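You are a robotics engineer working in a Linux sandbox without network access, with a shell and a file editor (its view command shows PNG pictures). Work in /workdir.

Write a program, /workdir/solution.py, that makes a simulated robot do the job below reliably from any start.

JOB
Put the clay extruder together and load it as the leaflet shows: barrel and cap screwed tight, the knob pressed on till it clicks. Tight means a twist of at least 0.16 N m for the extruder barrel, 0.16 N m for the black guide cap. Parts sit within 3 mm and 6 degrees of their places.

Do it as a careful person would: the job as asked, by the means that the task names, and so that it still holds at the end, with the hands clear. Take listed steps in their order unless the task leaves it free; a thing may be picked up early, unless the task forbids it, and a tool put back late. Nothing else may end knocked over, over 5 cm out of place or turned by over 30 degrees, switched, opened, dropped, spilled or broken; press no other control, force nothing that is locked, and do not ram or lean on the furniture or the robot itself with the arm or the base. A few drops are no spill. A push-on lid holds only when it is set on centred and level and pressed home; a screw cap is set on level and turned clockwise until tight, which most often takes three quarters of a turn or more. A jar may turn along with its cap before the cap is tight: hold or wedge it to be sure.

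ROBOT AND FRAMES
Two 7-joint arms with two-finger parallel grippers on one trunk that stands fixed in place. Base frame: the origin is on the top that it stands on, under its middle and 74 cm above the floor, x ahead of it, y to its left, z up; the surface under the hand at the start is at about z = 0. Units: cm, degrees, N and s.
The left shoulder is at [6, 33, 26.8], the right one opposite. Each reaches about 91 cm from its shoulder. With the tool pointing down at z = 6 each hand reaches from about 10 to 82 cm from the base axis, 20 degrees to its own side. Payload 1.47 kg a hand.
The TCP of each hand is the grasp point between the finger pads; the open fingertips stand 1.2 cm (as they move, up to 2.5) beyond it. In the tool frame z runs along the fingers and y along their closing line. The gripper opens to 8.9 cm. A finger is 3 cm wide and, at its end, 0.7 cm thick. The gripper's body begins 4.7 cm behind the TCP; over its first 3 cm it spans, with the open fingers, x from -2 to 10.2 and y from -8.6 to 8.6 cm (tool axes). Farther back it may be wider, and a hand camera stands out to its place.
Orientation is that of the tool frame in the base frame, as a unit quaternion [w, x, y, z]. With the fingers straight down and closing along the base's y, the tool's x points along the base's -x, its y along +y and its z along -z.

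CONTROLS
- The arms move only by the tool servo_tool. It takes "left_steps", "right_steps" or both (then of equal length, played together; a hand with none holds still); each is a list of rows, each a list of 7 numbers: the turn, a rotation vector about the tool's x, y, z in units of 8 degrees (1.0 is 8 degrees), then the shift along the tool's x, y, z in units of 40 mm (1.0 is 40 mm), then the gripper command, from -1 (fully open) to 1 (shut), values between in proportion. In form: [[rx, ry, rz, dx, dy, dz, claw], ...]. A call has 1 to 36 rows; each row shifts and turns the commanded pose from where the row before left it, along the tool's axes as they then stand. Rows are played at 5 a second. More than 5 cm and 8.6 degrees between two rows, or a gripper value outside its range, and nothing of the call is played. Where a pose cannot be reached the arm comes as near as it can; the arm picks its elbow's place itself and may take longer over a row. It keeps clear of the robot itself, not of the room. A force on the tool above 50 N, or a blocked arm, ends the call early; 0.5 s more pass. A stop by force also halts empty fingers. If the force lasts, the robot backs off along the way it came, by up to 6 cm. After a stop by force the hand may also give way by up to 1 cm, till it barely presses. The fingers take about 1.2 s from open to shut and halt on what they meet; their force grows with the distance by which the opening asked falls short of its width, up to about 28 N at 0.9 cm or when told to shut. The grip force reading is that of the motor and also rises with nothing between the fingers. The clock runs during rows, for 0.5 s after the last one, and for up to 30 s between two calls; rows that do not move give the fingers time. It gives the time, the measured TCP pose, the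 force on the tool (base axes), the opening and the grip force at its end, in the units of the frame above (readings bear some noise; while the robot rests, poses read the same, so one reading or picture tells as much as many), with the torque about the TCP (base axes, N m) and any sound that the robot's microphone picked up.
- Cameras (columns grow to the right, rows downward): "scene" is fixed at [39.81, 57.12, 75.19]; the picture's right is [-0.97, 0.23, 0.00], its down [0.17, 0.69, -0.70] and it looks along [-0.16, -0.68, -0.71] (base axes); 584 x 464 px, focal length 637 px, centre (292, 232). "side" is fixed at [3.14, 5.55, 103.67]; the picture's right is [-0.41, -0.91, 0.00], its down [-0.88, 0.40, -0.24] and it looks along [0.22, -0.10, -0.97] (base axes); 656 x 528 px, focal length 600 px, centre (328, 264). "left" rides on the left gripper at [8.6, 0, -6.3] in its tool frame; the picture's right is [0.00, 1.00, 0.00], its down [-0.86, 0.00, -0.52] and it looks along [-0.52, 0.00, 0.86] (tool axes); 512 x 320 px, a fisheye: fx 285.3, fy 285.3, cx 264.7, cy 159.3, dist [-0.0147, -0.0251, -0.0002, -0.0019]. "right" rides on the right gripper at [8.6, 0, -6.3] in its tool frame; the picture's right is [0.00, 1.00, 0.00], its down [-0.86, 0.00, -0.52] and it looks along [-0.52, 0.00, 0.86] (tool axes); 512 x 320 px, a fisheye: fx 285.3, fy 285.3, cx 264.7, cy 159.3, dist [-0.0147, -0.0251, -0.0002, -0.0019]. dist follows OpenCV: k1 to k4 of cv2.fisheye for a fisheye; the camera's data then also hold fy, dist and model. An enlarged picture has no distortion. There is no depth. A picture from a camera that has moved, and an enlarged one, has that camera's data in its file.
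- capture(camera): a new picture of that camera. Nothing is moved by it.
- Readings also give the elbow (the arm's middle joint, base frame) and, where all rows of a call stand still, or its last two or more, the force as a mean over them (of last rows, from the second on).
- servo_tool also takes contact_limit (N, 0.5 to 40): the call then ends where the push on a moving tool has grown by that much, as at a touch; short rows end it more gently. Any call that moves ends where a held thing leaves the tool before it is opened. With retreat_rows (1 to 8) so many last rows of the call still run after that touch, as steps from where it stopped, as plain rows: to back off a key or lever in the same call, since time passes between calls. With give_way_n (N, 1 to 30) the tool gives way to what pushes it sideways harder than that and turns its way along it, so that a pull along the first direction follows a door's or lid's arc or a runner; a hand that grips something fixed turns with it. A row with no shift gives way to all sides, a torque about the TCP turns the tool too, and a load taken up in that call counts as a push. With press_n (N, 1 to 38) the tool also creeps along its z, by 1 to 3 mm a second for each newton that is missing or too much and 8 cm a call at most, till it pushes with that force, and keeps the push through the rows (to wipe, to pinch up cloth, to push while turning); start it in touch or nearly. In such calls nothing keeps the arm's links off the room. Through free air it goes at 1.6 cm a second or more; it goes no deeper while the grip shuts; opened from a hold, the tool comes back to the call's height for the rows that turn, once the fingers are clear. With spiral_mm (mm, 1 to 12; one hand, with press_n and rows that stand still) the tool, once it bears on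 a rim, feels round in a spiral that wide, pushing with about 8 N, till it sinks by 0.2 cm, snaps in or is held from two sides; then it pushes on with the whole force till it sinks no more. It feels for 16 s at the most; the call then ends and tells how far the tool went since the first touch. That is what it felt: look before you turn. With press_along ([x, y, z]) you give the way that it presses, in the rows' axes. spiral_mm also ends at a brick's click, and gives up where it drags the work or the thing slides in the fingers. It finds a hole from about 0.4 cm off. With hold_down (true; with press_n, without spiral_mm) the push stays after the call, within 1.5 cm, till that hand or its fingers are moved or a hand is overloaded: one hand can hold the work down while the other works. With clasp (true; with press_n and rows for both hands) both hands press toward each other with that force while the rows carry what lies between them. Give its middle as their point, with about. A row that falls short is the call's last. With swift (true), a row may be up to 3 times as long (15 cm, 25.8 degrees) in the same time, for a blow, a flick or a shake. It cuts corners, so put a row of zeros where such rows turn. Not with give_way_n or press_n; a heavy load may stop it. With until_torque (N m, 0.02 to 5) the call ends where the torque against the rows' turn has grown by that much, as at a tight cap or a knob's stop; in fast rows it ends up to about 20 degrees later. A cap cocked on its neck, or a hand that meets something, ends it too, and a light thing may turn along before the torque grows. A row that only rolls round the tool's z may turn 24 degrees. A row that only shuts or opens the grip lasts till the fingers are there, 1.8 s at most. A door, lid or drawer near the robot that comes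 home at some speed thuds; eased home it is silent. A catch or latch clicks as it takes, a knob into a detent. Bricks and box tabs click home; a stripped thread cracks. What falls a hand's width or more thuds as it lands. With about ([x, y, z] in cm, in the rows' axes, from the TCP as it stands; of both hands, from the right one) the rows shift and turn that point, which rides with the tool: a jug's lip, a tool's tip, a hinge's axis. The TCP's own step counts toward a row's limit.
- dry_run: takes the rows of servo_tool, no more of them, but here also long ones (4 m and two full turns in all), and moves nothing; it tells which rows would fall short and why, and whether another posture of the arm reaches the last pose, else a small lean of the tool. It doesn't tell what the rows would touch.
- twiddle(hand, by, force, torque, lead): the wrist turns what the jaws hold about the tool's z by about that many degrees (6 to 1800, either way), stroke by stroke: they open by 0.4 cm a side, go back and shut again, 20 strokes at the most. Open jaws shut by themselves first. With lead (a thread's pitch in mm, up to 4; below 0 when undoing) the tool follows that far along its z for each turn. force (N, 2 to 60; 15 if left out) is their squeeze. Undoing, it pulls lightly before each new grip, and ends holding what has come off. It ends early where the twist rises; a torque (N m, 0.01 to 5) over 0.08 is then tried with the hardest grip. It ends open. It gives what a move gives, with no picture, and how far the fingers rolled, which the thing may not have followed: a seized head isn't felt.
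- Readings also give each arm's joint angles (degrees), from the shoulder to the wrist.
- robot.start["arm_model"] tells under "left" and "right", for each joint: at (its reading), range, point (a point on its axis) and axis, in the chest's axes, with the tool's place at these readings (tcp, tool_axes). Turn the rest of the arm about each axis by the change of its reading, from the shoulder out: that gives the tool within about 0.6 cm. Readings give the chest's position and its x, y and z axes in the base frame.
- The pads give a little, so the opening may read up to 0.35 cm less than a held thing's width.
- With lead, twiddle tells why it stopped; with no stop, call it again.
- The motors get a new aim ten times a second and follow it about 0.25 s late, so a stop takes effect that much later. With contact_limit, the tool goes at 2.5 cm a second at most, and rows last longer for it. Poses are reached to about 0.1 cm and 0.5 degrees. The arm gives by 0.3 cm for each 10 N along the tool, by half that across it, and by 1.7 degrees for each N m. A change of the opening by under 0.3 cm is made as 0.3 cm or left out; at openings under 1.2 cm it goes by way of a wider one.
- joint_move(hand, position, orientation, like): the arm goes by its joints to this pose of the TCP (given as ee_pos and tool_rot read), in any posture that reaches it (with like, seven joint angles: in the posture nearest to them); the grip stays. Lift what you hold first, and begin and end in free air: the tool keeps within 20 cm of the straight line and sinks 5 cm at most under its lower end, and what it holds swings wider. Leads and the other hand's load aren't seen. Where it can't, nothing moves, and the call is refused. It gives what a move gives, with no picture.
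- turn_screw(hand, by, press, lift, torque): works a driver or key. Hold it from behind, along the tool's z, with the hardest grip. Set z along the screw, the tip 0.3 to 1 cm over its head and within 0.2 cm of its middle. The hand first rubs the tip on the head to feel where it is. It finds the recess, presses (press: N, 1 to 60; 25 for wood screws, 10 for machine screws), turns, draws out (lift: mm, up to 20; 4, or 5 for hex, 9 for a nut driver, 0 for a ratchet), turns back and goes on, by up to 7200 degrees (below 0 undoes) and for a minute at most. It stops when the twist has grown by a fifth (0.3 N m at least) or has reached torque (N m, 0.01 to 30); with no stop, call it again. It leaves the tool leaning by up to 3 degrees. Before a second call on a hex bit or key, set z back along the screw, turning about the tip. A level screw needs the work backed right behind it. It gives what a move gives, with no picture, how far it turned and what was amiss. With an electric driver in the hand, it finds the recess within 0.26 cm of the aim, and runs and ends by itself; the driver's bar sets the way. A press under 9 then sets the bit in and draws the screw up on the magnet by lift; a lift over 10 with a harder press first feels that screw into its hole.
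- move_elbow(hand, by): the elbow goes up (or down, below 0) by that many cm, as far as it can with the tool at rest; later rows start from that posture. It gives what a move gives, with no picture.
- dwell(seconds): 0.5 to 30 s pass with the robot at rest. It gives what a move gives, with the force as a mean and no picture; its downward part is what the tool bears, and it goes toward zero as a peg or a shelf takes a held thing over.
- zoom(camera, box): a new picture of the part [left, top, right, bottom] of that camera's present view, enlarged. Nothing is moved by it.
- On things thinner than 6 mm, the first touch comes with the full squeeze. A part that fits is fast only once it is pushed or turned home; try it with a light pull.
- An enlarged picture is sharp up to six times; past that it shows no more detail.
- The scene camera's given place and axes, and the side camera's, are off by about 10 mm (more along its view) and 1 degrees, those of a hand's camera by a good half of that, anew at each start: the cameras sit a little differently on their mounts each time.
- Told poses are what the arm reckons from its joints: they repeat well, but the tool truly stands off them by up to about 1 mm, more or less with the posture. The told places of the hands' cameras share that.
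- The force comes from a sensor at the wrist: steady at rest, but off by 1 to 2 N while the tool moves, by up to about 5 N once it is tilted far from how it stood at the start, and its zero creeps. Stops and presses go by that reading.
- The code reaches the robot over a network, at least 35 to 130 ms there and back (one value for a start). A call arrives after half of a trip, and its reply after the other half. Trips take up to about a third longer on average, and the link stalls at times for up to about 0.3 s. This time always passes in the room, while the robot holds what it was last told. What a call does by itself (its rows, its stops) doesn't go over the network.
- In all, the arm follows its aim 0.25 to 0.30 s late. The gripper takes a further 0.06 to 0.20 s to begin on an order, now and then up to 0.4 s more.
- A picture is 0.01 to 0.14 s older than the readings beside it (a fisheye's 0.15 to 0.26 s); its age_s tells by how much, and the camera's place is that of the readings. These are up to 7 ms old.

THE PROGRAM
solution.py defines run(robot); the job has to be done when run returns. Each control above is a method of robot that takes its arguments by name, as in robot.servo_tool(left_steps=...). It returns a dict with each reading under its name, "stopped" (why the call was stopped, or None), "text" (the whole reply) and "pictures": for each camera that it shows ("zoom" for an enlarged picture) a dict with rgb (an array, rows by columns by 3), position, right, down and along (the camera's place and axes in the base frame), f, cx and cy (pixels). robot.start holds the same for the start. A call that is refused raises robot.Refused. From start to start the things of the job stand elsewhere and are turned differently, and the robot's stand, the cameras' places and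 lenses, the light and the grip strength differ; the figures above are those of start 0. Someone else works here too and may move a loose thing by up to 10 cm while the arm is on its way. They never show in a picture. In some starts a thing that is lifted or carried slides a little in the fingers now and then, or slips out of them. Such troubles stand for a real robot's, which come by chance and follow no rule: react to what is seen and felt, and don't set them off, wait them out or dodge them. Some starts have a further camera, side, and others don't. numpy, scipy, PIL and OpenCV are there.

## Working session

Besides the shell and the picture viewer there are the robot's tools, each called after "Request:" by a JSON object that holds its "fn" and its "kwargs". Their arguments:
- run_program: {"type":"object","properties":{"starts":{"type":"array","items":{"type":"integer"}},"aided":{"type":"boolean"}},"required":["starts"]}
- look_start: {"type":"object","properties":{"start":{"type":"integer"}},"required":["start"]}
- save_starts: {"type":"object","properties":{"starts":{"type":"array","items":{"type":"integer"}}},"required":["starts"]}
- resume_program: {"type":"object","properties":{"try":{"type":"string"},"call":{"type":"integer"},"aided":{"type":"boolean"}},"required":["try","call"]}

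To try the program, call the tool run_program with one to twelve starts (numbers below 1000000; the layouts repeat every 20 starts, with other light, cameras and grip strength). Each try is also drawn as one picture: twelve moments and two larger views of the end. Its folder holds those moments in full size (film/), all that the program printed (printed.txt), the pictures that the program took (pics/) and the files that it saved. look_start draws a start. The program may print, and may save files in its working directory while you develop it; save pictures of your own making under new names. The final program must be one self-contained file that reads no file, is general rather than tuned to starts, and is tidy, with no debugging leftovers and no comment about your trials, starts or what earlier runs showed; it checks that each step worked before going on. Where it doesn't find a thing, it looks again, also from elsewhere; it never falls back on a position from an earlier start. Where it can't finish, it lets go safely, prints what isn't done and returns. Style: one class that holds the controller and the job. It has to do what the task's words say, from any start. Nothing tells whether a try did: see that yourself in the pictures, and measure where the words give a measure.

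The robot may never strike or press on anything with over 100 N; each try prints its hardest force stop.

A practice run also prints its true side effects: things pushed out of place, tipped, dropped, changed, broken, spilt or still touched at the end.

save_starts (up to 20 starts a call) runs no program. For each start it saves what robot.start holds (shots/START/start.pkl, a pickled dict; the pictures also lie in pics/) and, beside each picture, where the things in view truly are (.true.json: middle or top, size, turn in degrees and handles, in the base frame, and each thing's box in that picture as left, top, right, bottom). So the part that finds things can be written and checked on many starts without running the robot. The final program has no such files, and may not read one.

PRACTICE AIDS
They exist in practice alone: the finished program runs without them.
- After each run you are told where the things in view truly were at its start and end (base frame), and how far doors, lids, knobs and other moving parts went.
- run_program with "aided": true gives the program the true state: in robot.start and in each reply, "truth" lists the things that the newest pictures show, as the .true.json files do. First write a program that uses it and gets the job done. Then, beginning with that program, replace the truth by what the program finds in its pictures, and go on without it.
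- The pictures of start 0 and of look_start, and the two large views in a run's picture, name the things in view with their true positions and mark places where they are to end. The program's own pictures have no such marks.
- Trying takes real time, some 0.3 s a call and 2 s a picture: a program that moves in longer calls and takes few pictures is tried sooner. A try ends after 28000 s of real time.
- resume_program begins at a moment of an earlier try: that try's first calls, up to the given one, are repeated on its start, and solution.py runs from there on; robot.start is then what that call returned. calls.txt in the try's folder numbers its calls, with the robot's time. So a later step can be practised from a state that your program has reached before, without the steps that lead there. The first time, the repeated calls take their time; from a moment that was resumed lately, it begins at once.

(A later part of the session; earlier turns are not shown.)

```bash
cd /workdir && ls -la . src dev tmp runs && cat src/a_head.py src/b_parts.py
```

```text
.:
total 68
drwxr-xr-x  9 agent agent  4096 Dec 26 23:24 .
drwxr-xr-x 22 root  root   4096 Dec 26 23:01 ..
drwxr-xr-x  2 agent agent  4096 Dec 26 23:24 dev
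drwxr-xr-x  2 agent agent  4096 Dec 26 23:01 pics
drwxr-xr-x 10 agent agent  4096 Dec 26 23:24 runs
drwxr-xr-x 22 agent agent  4096 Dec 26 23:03 shots
-rw-r--r--  1 agent agent 24938 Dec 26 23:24 solution.py
drwxr-xr-x  2 agent agent  4096 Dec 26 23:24 src
drwxr-xr-x  3 agent agent  4096 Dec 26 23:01 start0
drwxr-xr-x  2 agent agent  4096 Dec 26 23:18 tmp

dev:
total 48
drwxr-xr-x 2 agent agent 4096 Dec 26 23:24 .
drwxr-xr-x 9 agent agent 4096 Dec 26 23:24 ..
-rw-r--r-- 1 agent agent 2666 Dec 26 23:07 base.py
-rw-r--r-- 1 agent agent 4653 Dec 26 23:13 fit.py
-rw-r--r-- 1 agent agent 2406 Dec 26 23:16 kin.py
-rw-r--r-- 1 agent agent  796 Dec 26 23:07 p1.py
-rw-r--r-- 1 agent agent 1467 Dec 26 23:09 p2.py
-rw-r--r-- 1 agent agent 1104 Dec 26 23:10 p3.py
-rw-r--r-- 1 agent agent  544 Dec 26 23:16 p4.py
-rw-r--r-- 1 agent agent  726 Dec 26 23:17 p5.py
-rw-r--r-- 1 agent agent 1331 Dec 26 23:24 p6.py

runs:
total 40
drwxr-xr-x 10 agent agent 4096 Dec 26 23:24 .
drwxr-xr-x  9 agent agent 4096 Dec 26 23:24 ..
drwxr-xr-x  4 agent agent 4096 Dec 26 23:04 002_start15
drwxr-xr-x  4 agent agent 4096 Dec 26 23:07 003_start15
drwxr-xr-x  4 agent agent 4096 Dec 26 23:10 004_start15
drwxr-xr-x  4 agent agent 4096 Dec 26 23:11 005_start15
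drwxr-xr-x  4 agent agent 4096 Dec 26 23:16 006_start15
drwxr-xr-x  4 agent agent 4096 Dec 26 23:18 007_start15
drwxr-xr-x  4 agent agent 4096 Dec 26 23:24 008_start15
drwxr-xr-x  4 agent agent 4096 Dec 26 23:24 008_start7

src:
total 36
drwxr-xr-x 2 agent agent  4096 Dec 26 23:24 .
drwxr-xr-x 9 agent agent  4096 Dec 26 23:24 ..
-rw-r--r-- 1 agent agent  3876 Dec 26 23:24 a_head.py
-rw-r--r-- 1 agent agent   639 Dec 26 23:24 b_parts.py
-rw-r--r-- 1 agent agent 19092 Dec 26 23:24 c_motion.py

tmp:
total 15612
drwxr-xr-x 2 agent agent    4096 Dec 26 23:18 .
drwxr-xr-x 9 agent agent    4096 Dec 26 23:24 ..
-rw-r--r-- 1 agent agent     888 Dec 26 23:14 X15.npy
-rw-r--r-- 1 agent agent    1680 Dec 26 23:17 arm.py
-rw-r--r-- 1 agent agent     942 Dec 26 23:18 arm2.py
-rw-r--r-- 1 agent agent 2271939 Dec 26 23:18 g.png
-rw-r--r-- 1 agent agent 2540288 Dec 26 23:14 g2.png
-rw-r--r-- 1 agent agent     596 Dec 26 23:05 grid.py
-rw-r--r-- 1 agent agent    1036 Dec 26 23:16 hand.py
-rw-r--r-- 1 agent agent     686 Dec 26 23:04 list.py
-rw-r--r-- 1 agent agent 2809955 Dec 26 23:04 m_scene0.png
-rw-r--r-- 1 agent agent 2906738 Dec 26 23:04 m_scene1.png
-rw-r--r-- 1 agent agent 2698194 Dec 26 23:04 m_side0.png
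-rw-r--r-- 1 agent agent 2690680 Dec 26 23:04 m_side1.png
-rw-r--r-- 1 agent agent     465 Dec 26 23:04 mont.py
-rw-r--r-- 1 agent agent    2250 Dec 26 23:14 parts.py
-rw-r--r-- 1 agent agent    1840 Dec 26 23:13 stand.py
-rw-r--r-- 1 agent agent    1239 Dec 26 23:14 stand2.py
-rw-r--r-- 1 agent agent     447 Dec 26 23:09 t.py
-rw-r--r-- 1 agent agent     408 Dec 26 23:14 x15.npy
"""Put the clay extruder together and load it, in the order of its leaflet.

Units are cm, degrees, N and N m. A pose is a 4 x 4 matrix in the base frame; a
part's own frame has its origin under its middle and its z along its axis.
"""
import heapq
from types import SimpleNamespace

import cv2
import numpy as np
from scipy.spatial import ConvexHull
from scipy.spatial.transform import Rotation

HANDS = ("left", "right")
OTHER = {"left": "right", "right": "left"}
UP = np.array([0.0, 0.0, 1.0])
WIDE_OPEN = 8.88
TRAVEL_FLOOR = 8.0  # hands and loads travel above every loose thing


class Trouble(Exception):
    """A step did not go as it should."""


def pose(shift=(0, 0, 0), turn=(0, 0, 0)):
    """The pose with this origin and this rotation vector."""
    matrix = np.eye(4)
    matrix[:3, :3] = Rotation.from_rotvec(np.radians(turn)).as_matrix()
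    matrix[:3, 3] = shift
    return matrix


def turn_of(matrix):
    """The rotation vector of a pose."""
    return Rotation.from_matrix(matrix[..., :3, :3]).as_rotvec(degrees=True)


def apply(matrix, points):
    """Points carried by a pose, or by each of a stack of poses."""
    return points @ np.swapaxes(matrix[..., :3, :3], -1, -2) + matrix[..., None, :3, 3]


def moved(matrix, shift):
    """A pose shifted along the base's axes."""
    return pose(shift) @ matrix


def downward(point, yaw, tilt=0.0):
    """A tool pose with the fingers down, leant by tilt about their closing line."""
    return pose(point, (0, 0, yaw)) @ pose(turn=(0, 180 + tilt, 0))


def heading(vector):
    return np.degrees(np.arctan2(vector[1], vector[0]))


def lathe(*profile, centre=(0.0, 0.0)):
    """Corners of the convex body of revolution through these (radius, height)."""
    angle = np.linspace(0, 2 * np.pi, 64, endpoint=False)
    return np.vstack([np.c_[centre[0] + r * np.cos(angle), centre[1] + r * np.sin(angle),
                            np.full(len(angle), z)] for r, z in profile])


def slab(xs, ys, zs, corner=0.06):
    """Corners of a box whose upright edges are rounded."""
    ring = lathe((corner, 0.0))[::2, :2]
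    ring += np.where(ring >= 0, [xs[1] - corner, ys[1] - corner], [xs[0] + corner, ys[0] + corner])
    return np.vstack([np.c_[ring, np.full(len(ring), z)] for z in zs])


def prism(at, half=(0.0, 0.0), rounding=0.0, heights=(0.0, 1.0), offset=0.0):
    """An upright obstacle: a rectangle round a pose's origin, grown by rounding."""
    axis = at[:2, 0] / np.linalg.norm(at[:2, 0])
    return [*(at[:2, 3] + offset * axis), *axis, *half, rounding, *heights]


def fingertip(opening):
    """How far the fingertips stand beyond the TCP; they swing on 5.5 cm links."""
    return np.sqrt(5.5 ** 2 - (opening / 2 - 0.9) ** 2) - 3.0


# The right arm as spheres (link, x, y, z from its foot with all joints at zero, radius).
# The left arm is its mirror image.
ARM_SPHERES = np.array([
    (0, 0, 0, 3, 5.2), (0, 0, 0, 8, 5.2), (0, 0, 0, 13, 5.2), (0, 0, 0, 18, 5.2),
    (1, 0, 0, 23, 5.2), (1, 0, -1, 26.8, 5.5), (1, 0, 6.5, 26.8, 5.5),
    (2, 0, 7, 33, 5.5), (2, 0, 6, 40, 5.5), (2, 0, 0, 41, 5.5),
    (3, 0, 0, 48, 5.3), (3, 2, 0, 53, 5.3), (3, 5.25, 0, 56, 5.5),
    (4, 5.25, -6.5, 56, 5.2), (4, 1.5, -6, 61, 5), (4, -2.5, -5, 66, 5), (4, -2.5, 0, 66, 5),
    (4, -2.5, 0, 71, 4.8), (5, -2.5, 0, 76, 4.8), (5, -2.5, -3.5, 81, 4.4),
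    (5, -2.5, -6, 86, 4.2), (5, -2.5, -6, 90.3, 4.4),
    (6, -2.5, 2, 90.3, 4.8), (6, -6.3, 0, 91.5, 4.6), (6, -10.1, 0, 93, 4.6)])
MAST_SPHERES = np.array([(-0.24 * (z - 12), 0, z, 2.8) for z in range(13, 110, 3)])
ROBOT_PRISMS = [prism(pose(), rounding=5.1, heights=(0, 10)),
                prism(pose(), (8.6, 2.3), 0.5, (9.5, 12.7), offset=-2.4)]
# The hand camera in the tool frame: its x is the picture's right, its z the line of sight.
CAMERA = np.array([[0, -0.8557, -0.5175, 8.6], [1, 0, 0, 0], [0, -0.5175, 0.8557, -6.3], [0, 0, 0, 1]])
PARTS = {}
LEAFLET = np.zeros((4, 3))


class Extruder:
    """Controller and job."""

    def __init__(self, robot):
        self.robot = robot
        self.state = robot.start
        self.random = np.random.default_rng(0)
        self.arms = {hand: self.read_arm(hand) for hand in HANDS}
        self.claws = {hand: -1.0 for hand in HANDS}
        self.loads = {hand: None for hand in HANDS}
        self.mounts = {hand: np.eye(4) for hand in HANDS}
        self.busy = None
        self.stand = self.leaflet = None
        self.things = {}
        self.start_discs = [(x, y, r + 2) for hand in HANDS for x, y, _, r in self.body(hand)]
```

```bash
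cd /workdir && cat src/c_motion.py && cat dev/p6.py
```

```text
    # ---- kinematics ----

    def read_arm(self, hand):
        """One arm's joints, tool and spheres as they stand at the start."""
        start = self.robot.start
        model = start["arm_model"][hand]
        chest = pose(start["chest position"])
        chest[:3, :3] = np.array(start["chest axes"]).T
        axes = np.array(model["axis"]) @ chest[:3, :3].T
        axes /= np.linalg.norm(axes, axis=1, keepdims=True)
        tool = pose(model["tcp"], Rotation.from_matrix(np.array(model["tool_axes"]).T).as_rotvec(degrees=True))
        arm = SimpleNamespace(at=np.array(model["at"]), limits=np.array(model["range"]), axes=axes,
                              points=apply(chest, np.array(model["point"])), tool=chest @ tool)
        arm.foot = arm.points[0] * [1, 1, 0]
        upright = self.links(arm, np.zeros((1, 7)))[0, ARM_SPHERES[:, 0].astype(int)]
        centres = ARM_SPHERES[:, 1:4] * [1, -np.sign(arm.foot[1]), 1] + arm.foot
        arm.centres = apply(np.linalg.inv(upright), centres[:, None])
        return arm

    @staticmethod
    def links(arm, joints):
        """For each row of joint angles, how each link has moved since the start."""
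        frames = np.tile(np.eye(4), (len(joints), 8, 1, 1))
        turns = np.radians(joints - arm.at)[..., None] * arm.axes
        turns = Rotation.from_rotvec(turns.reshape(-1, 3)).as_matrix().reshape(-1, 7, 3, 3)
        frames[:, 1:, :3, :3] = turns
        frames[:, 1:, :3, 3] = arm.points - np.einsum("njab,jb->nja", turns, arm.points)
        for joint in range(1, 8):
            frames[:, joint] = frames[:, joint - 1] @ frames[:, joint]
        return frames

    def tools(self, hand, joints):
        arm = self.arms[hand]
        return self.links(arm, np.atleast_2d(joints))[:, 7] @ arm.tool

    def solve(self, hand, joints, goals, freedom=1.0, rounds=12):
        """Joint angles near those given that put the tool at the goals, and whether they do."""
        arm = self.arms[hand]
        joints = np.array(joints, float)
        for _ in range(rounds):
            frames = self.links(arm, joints)
            tool = frames[:, 7] @ arm.tool
            axes = np.einsum("njab,jb->nja", frames[:, :7, :3, :3], arm.axes)
            points = apply(frames[:, :7], arm.points[:, None])[:, :, 0]
            twist = turn_of(goals[..., :3, :3] @ np.swapaxes(tool[:, :3, :3], 1, 2))
            error = np.c_[goals[..., :3, 3] - tool[:, :3, 3], 30 * np.radians(twist)]
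            slope = np.concatenate([np.cross(axes, tool[:, None, :3, 3] - points), 30 * axes], axis=2)
            slope *= np.reshape(freedom, (-1, 1))
            pull = np.linalg.solve(np.swapaxes(slope, 1, 2) @ slope + np.eye(6), error[..., None])
            step = np.degrees(slope @ pull)[..., 0] * freedom
            joints += step * 30 / np.maximum(np.abs(step).max(axis=1, keepdims=True), 30)
        return joints, np.linalg.norm(error, axis=1) < 0.1

    def postures(self, hand, goals):
        """Several postures for each goal, with the elbow in different places."""
        arm = self.arms[hand]
        seeds = np.array([[-swivel, 0, swivel, 100, 0, wrist, 0]
                          for swivel, wrist in ((0, 80), (30, 80), (-30, 80), (60, 80), (-60, 80), (0, -20))])
        owner = np.repeat(np.arange(len(goals)), len(seeds))
        joints = np.tile(seeds, (len(goals), 1)).astype(float)
        wrists = goals[owner, :3, 3] - 24 * goals[owner, :3, 2] - arm.foot
        joints[:, 0] += heading(wrists.T) * arm.axes[0, 2]
        tool = self.tools(hand, joints)
        across = np.einsum("na,nab->bn", goals[owner, :3, 0], tool[:, :3, :2])
        joints[:, 6] = heading(across) * np.sign(arm.axes[6] @ arm.tool[:3, 2])
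        joints, _ = self.solve(hand, joints, goals[owner], np.array([1, 1, 0.15, 1, 1, 1, 1]), rounds=14)
        joints, reached = self.solve(hand, joints, goals[owner], rounds=4)
        joints = (joints + 180) % 360 - 180
        good = reached & (self.joint_room(hand, joints) > 0)
        return joints[good], owner[good]

    def joint_room(self, hand, joints):
        """Degrees left to the nearest joint limit, less a reserve."""
        limits = self.arms[hand].limits
        return np.minimum(joints - limits[:, 0], limits[:, 1] - joints).min(axis=-1) - 6

    # ---- clearance ----

    @staticmethod
    def hand_spheres(opening, load=None):
        """The gripper, its camera and its load as spheres (x, y, z, radius) in the tool frame."""
        tip, pad = fingertip(opening), opening / 2
        finger = [(x, pad + 0.4, tip - back, 0.5) for x in (-1.1, 0, 1.1) for back in (0.5, 1.6, 2.8)]
        finger += [(0, pad + 0.6, tip - 2, 1.0), (0, pad + 1, tip - 4.4, 1.5), (0, pad + 2.7, tip - 5.9, 1.3),
                   (0, pad + 3.7, tip - 6.3 - opening / 6, 1.5), (0.5, 2.7, -7, 2.9), (0, 1.8, -11.5, 3.8)]
        middle = [(0.5, 0, -7, 2.9), (0, 0, -16, 4.6), (-4.2, 0, -9.9, 2.5), (6, 0, -10.7, 1.3), (9.2, 0, -8.2, 2.1)]
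        spheres = np.vstack([finger, np.array(finger) * [1, -1, 1, 1], middle])
        if load is not None:
            filling = PARTS[load.name].spheres
            spheres = np.vstack([spheres, np.c_[apply(load.pose, filling[:, :3]), filling[:, 3]]])
        return spheres

    def arm_spheres(self, hand, joints):
        """Centres of one arm's spheres for each row of joint angles, and its tool poses."""
        arm = self.arms[hand]
        frames = self.links(arm, np.atleast_2d(joints))
        centres = apply(frames[:, ARM_SPHERES[:, 0].astype(int)], arm.centres)[:, :, 0]
        return centres, frames[:, 7] @ arm.tool

    def body(self, hand):
        """One arm with its hand, as spheres where it now stands."""
        centres, _ = self.arm_spheres(hand, self.joints(hand))
        spheres = self.hand_spheres(self.opening(hand))
        return np.vstack([np.c_[centres[0], ARM_SPHERES[:, 4]],
                          np.c_[apply(self.tool(hand), spheres[:, :3]), spheres[:, 3]]])

    def prisms(self, skip=()):
        """Everything low that stands on the table, except what is named."""
        found = ROBOT_PRISMS + [prism(pose(arm.foot), rounding=6.4, heights=(0, 1.5)) for arm in self.arms.values()]
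        if self.stand is not None and "stand" not in skip:
            found += [prism(self.stand, (7.35, 5), 0, (0, 1.1), offset=-1.15),
                      prism(self.stand, (1.2, 7.2), 0, (0, 0.9)), prism(self.stand, (2.3, 1.6), 0, (0, 5.9), 3.5),
                      prism(self.stand, rounding=3.2, heights=(4.8, 6.9))]
        for name, at in self.things.items():
            if name not in skip:
                found += self.footprint(name, at)
        return np.array(found)

    @staticmethod
    def footprint(name, at):
        """A part at a pose, as one prism for each of its convex pieces."""
        found = []
        for piece in PARTS[name].pieces:
            corners = apply(at, piece)
            middle, size, yaw = cv2.minAreaRect(corners[:, :2].astype(np.float32))
            rounding = min(size) / 2 if name != "dish" and abs(at[2, 2]) > 0.9 else 0.0
            found.append(prism(pose((*middle, 0), (0, 0, yaw)), np.array(size) / 2 - rounding, rounding,
                               (corners[:, 2].min(), corners[:, 2].max())))
        return found

    def room(self):
        """Half planes round the area that the robot and the things show to be free of walls."""
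        discs = [(*arm.foot[:2], 14) for arm in self.arms.values()] + self.start_discs
        discs += [(*at[:2, 3], 16) for at in self.things.values()]
        ring = np.vstack([lathe((r, 0), centre=(x, y))[::4, :2] for x, y, r in discs])
        behind = np.array([-1.0, 0.0]) if self.stand is None else -self.stand[:2, 0]
        return ConvexHull(np.vstack([ring, ring + 40 * behind])).equations

    def gaps(self, hand, centres, radii, skip=(), floor=0.0):
        """For each set of spheres, its least distance from all but the hand's own arm."""
        x, y, z = np.moveaxis(centres.astype(np.float32), -1, 0)
        gap = z - floor
        for px, py, cos, sin, half_x, half_y, rounding, low, high in self.prisms(skip).astype(np.float32):
            along = np.abs((x - px) * cos + (y - py) * sin) - half_x
            across = np.abs((y - py) * cos - (x - px) * sin) - half_y
            side = np.hypot(np.maximum(along, 0), np.maximum(across, 0)) - rounding
            gap = np.minimum(gap, np.hypot(np.maximum(side, 0), np.maximum(np.maximum(low - z, z - high), 0)))
        walls = self.room()
        gap = np.minimum(gap, 2 - (centres[..., :2] @ walls[:, :2].T + walls[:, 2]).max(axis=-1))
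        if self.leaflet is not None:
            faces = ConvexHull(apply(self.leaflet, LEAFLET)).equations
            gap = np.minimum(gap, (centres @ faces[:, :3].T + faces[:, 3]).max(axis=-1) - 0.7)
        others = np.vstack([self.body(OTHER[hand]), MAST_SPHERES])
        squares = (centres ** 2).sum(-1)[..., None] - 2 * centres @ others[:, :3].T + (others[:, :3] ** 2).sum(-1)
        gap = np.minimum(gap, (np.sqrt(np.maximum(squares, 0)) - others[:, 3]).min(axis=-1) - 0.5)
        return (gap - radii).min(axis=-1)

    def arm_gaps(self, hand, joints, spheres):
        """Clearance of the arm's links from the room, and of its far end from its own shoulder."""
        centres, tools = self.arm_spheres(hand, joints)
        link, radii = ARM_SPHERES[:, 0], ARM_SPHERES[:, 4]
        outer = self.gaps(hand, centres[:, link >= 2], radii[link >= 2] + 1, floor=TRAVEL_FLOOR - 2)
        far = np.concatenate([centres[:, link >= 5], apply(tools, spheres[:, :3])], axis=1)
        far_radii = np.r_[radii[link >= 5], spheres[:, 3]]
        spans = np.linalg.norm(far[:, :, None] - centres[:, None, link <= 2], axis=-1)
        return np.minimum(outer, (spans - far_radii[:, None] - radii[link <= 2]).min(axis=(1, 2)) - 0.5), tools

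    def travel_gaps(self, hand, joints):
        """Clearance of the whole arm with its load, as it must be kept on the way."""
        spheres = self.hand_spheres(self.opening(hand), self.loads[hand])
        gap, tools = self.arm_gaps(hand, joints, spheres)
        floor = TRAVEL_FLOOR if self.leaflet is not None else 27.0
        return np.minimum(gap, self.gaps(hand, apply(tools, spheres[:, :3]), spheres[:, 3], floor=floor - 1.5))

    # ---- planning ----

    def rank(self, hand, paths, costs, spheres, skip=(), least=0.2, tries=40):
        """Of several tool paths, those that this arm can follow: (cost, index, first posture), best first."""
        paths = np.asarray(paths)
        between = paths[:, :-1].copy()
        between[..., 3] = (between[..., 3] + paths[:, 1:, :, 3]) / 2
        centres = apply(np.concatenate([paths, between], axis=1), spheres[:, :3])
        gap = self.gaps(hand, centres, spheres[:, 3], skip, floor=-50).min(axis=1)
        clear = (gap > least) & ((centres[..., 2] - spheres[:, 3]).min(axis=(1, 2)) > -0.05)
        costs = np.asarray(costs) + 2 * np.maximum(2 - gap, 0) ** 2
        kept = np.array([index for index in np.argsort(costs) if clear[index]][:tries], int)
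        if not len(kept):
            return []
        joints, owner = self.postures(hand, paths[kept, -1])
        owner = kept[owner]
        gap, room = np.full(len(owner), np.inf), np.full(len(owner), np.inf)
        for stage in reversed(range(paths.shape[1] if len(owner) else 0)):
            joints, reached = self.solve(hand, joints, paths[owner, stage])
            gap = np.minimum(gap, self.arm_gaps(hand, joints, spheres)[0])
            room = np.minimum(room, np.where(reached, self.joint_room(hand, joints), -1))
            room = np.minimum(room, joints[:, 3] - 25)  # a stretched elbow steers badly
        cost = costs[owner] + 0.5 * np.maximum(3 - gap, 0) ** 2 + 0.01 * np.maximum(25 - room, 0) ** 2
        cost += 0.004 * np.abs(joints - self.joints(hand)).sum(axis=1) + 0.01 * np.abs(joints[:, [2, 4]]).sum(axis=1)
        best = {}
        for row in np.argsort(cost):
            if gap[row] > 0 and room[row] > 0:
                best.setdefault(owner[row], (cost[row], owner[row], joints[row]))
        return list(best.values())

    def route(self, hand, goal):
        """Postures to pass through, each joined to the next by a clear straight line of the joints."""
        nodes = np.array([self.joints(hand), goal])
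        ends = self.travel_gaps(hand, nodes)

        def clear(a, b):
            share = np.linspace(0, 1, int(np.abs(nodes[a] - nodes[b]).max() / 2) + 3)[:, None]
            line = nodes[a] + share * (nodes[b] - nodes[a])
            from_ends = np.abs(line[:, None] - nodes[:2]).max(axis=2)
            need = np.minimum((ends - 0.2 + from_ends / 15).min(axis=1), 1.5)
            return (self.travel_gaps(hand, line) > need).all()

        if clear(0, 1):
            return [goal]
        tools = self.tools(hand, nodes)
        shifts = [(0, 0, 6), (0, 0, 14), (0, 0, 24), (8, 0, 12), (-8, 0, 12), (0, 10, 12), (0, -10, 12)]
        near, reached = self.solve(hand, np.repeat(nodes, len(shifts), axis=0),
                                   np.array([moved(tool, shift) for tool in tools for shift in shifts]))
        middle = nodes.mean(axis=0)
        blends = middle + (nodes[1] - middle) * self.random.uniform(-1.1, 1.1, (120, 7))
        blends += self.random.normal(0, 1, (120, 7)) * [20, 20, 10, 25, 10, 20, 30]
        extra = np.vstack([near[reached], blends])
        extra = extra[(self.joint_room(hand, extra) > 0) & (self.travel_gaps(hand, extra) > 0.3)]
        nodes = np.vstack([nodes, extra[:60]])
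        lengths = np.linalg.norm((nodes[:, None] - nodes) * [1, 1, 1, 1, 0.7, 0.7, 0.3], axis=2)
        queue, done = [(0.0, 0.0, [0])], set()
        for _ in range(600):
            if not queue:
                break
            _, length, chain = heapq.heappop(queue)
            last = chain[-1]
            if last in done or (len(chain) > 1 and not clear(chain[-2], last)):
                continue
            if last == 1:
                return list(nodes[chain[1:]])
            done.add(last)
            for node in set(range(len(nodes))) - done:
                further = length + lengths[last, node] + 15
                heapq.heappush(queue, (further + 1.5 * lengths[node, 1], further, chain + [node]))
        return None

    # ---- moving ----

    def call(self, control, **arguments):
        """Run a control and keep its readings."""
        try:
            reply = getattr(self.robot, control)(**arguments)
        except self.robot.Refused as refusal:
            raise Trouble(f"{control} was refused ({refusal})") from refusal
        if "left_ee_pos" in reply:
            self.state = reply
        return reply

    def tool(self, hand):
        w, x, y, z = self.state[hand + "_tool_rot"]
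        return pose(self.state[hand + "_ee_pos"], Rotation.from_quat([x, y, z, w]).as_rotvec(degrees=True))

    def joints(self, hand):
        return np.array(self.state[hand + "_joint angles"])

    def opening(self, hand):
        return self.state[hand + "_opening"]

    def rest(self, seconds=0.5):
        self.call("dwell", seconds=seconds)

    def rows(self, hand, goal, stride=3.0, start=None):
        """Rows that take the tool to the goal in a straight line, stride cm at a time."""
        start = self.tool(hand) if start is None else start
        twist, shift = turn_of(np.linalg.inv(start) @ goal), goal[:3, 3] - start[:3, 3]
        count = int(max(np.linalg.norm(shift) / stride, np.linalg.norm(twist) / 6)) + 1
        axes = [(start @ pose(turn=twist * row / count))[:3, :3] for row in range(count)]
        return [[*(twist / count / 8).tolist(), *(shift @ turned / count / 4).tolist(), self.claws[hand]]
                for turned in axes]

    def still(self, hand, count):
        return [[0.0] * 6 + [self.claws[hand]]] * count

    def play(self, hand, rows, **options):
        """Play rows; tells why they were stopped, if they were."""
        for first in range(0, len(rows), 36):
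            stopped = self.call("servo_tool", **{hand + "_steps": rows[first:first + 36]}, **options)["stopped"]
            if stopped:
                return stopped
        return None

    def move(self, hand, goal, stride=3.0, within=0.5, **options):
        """Take the tool straight to a pose through free air."""
        for _ in range(3):
            stopped = self.play(hand, self.rows(hand, goal, stride) + self.still(hand, 2), **options)
            if stopped:
                raise Trouble(f"the {hand} hand was stopped: {stopped}")
            miss = np.linalg.inv(self.tool(hand)) @ goal
            miss = np.linalg.norm(miss[:3, 3]) + 0.05 * np.linalg.norm(turn_of(miss))
            if miss < within:
                return
        if miss > max(within, 0.15):
            raise Trouble(f"the {hand} hand falls short by {miss:.1f} cm")

    def set_opening(self, hand, opening):
        """Ask the fingers for an opening and wait till they rest."""
        self.claws[hand] = float(np.clip(1 - 2 * opening / WIDE_OPEN, -1, 1))
        self.play(hand, self.still(hand, 3))

    def travel(self, hand, goal):
        """Take the arm to a posture by a clear route, with the other arm out of the way."""
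        if self.busy != hand:
            if self.busy is not None:
                self.park(self.busy)
            self.busy = hand
        self.follow(hand, goal)

    def follow(self, hand, goal):
        route = self.route(hand, goal)
        if route is None:
            raise Trouble(f"no clear route for the {hand} arm")
        for posture in route:
            start = self.joints(hand)
            for step in self.legs(hand, start, posture):
                tool = self.tools(hand, step)[0]
                x, y, z, w = Rotation.from_matrix(tool[:3, :3]).as_quat().tolist()
                stopped = self.call("joint_move", hand=hand, position=tool[:3, 3].tolist(),
                                    orientation=[w, x, y, z], like=step.tolist())["stopped"]
                if stopped:
                    raise Trouble(f"the {hand} arm was stopped: {stopped}")

    def legs(self, hand, start, goal):
        """Cut a line of the joints into legs along which the tool goes nearly straight."""
        share = np.linspace(0, 1, 9)[:, None]
        points = self.tools(hand, start + share * (goal - start))[:, :3, 3]
        if np.linalg.norm(points - points[0] - share * (points[-1] - points[0]), axis=1).max() < 4.5:
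            return [goal]
        middle = (start + goal) / 2
        return self.legs(hand, start, middle) + self.legs(hand, middle, goal)

    def park(self, hand):
        """Fold an arm up high over its own foot."""
        arm = self.arms[hand]
        inward = -np.sign(arm.foot[1]) * arm.axes[0, 2]
        choices = np.array([[inward * swing, lean, 0, bend, 0, 60, np.clip(self.joints(hand)[6], -150, 150)]
                            for swing in (0, 12, 25) for lean, bend in ((-30, 75), (-20, 60))])
        gaps = np.minimum(self.travel_gaps(hand, choices), 2.5)
        self.follow(hand, choices[np.argmax(gaps)])
        if self.busy == hand:
            self.busy = None

import pickle,time
def aim(self,hand,point,distance,tilts,yaws=range(0,360,30)):
    paths=[];costs=[]
    for yaw in yaws:
        for k,tilt in enumerate(tilts):
            T=downward((0,0,0),yaw,tilt); cam=T@CAMERA
            paths.append([moved(T,np.array(point)-cam[:3,3]-distance*cam[:3,2])]); costs.append(k+abs((yaw+180)%360-180)/30)
    t=time.process_time()
    plans=self.rank(hand,paths,costs,self.hand_spheres(self.opening(hand)))
    print(hand,point,len(plans),plans[0][0].round(1),plans[0][2].round(),round(time.process_time()-t,2))
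    self.travel(hand,plans[0][2]); self.rest()
def run(robot):
    e=Extruder(robot); log=[]
    print(e.joints('left'),e.joints('right'))
    for h in HANDS:
        e.move(h,moved(e.tool(h),(0,0,max(34-e.tool(h)[2,3],0))))
    e.park('right'); print(e.joints('right'),e.tool('right')[:3,3],e.state['time'])
    for h,pts in (('left',((30,24,0),(30,-4,0))),('right',((30,-24,0),(22,4,0)))):
        for p in pts:
            aim(e,h,p,52,(25,10))
            pic=e.call('capture',camera=h)['pictures'][h]
            z=e.call('zoom',camera=h,box=[105,0,425,320])
            log.append(dict(hand=h,pic=pic,zoom=z['pictures']['zoom'],st={k:v for k,v in e.state.items() if k!='pictures'},truth=z.get('truth')))
    print(e.state['time'])
    pickle.dump(log,open('log.pkl','wb'))
```

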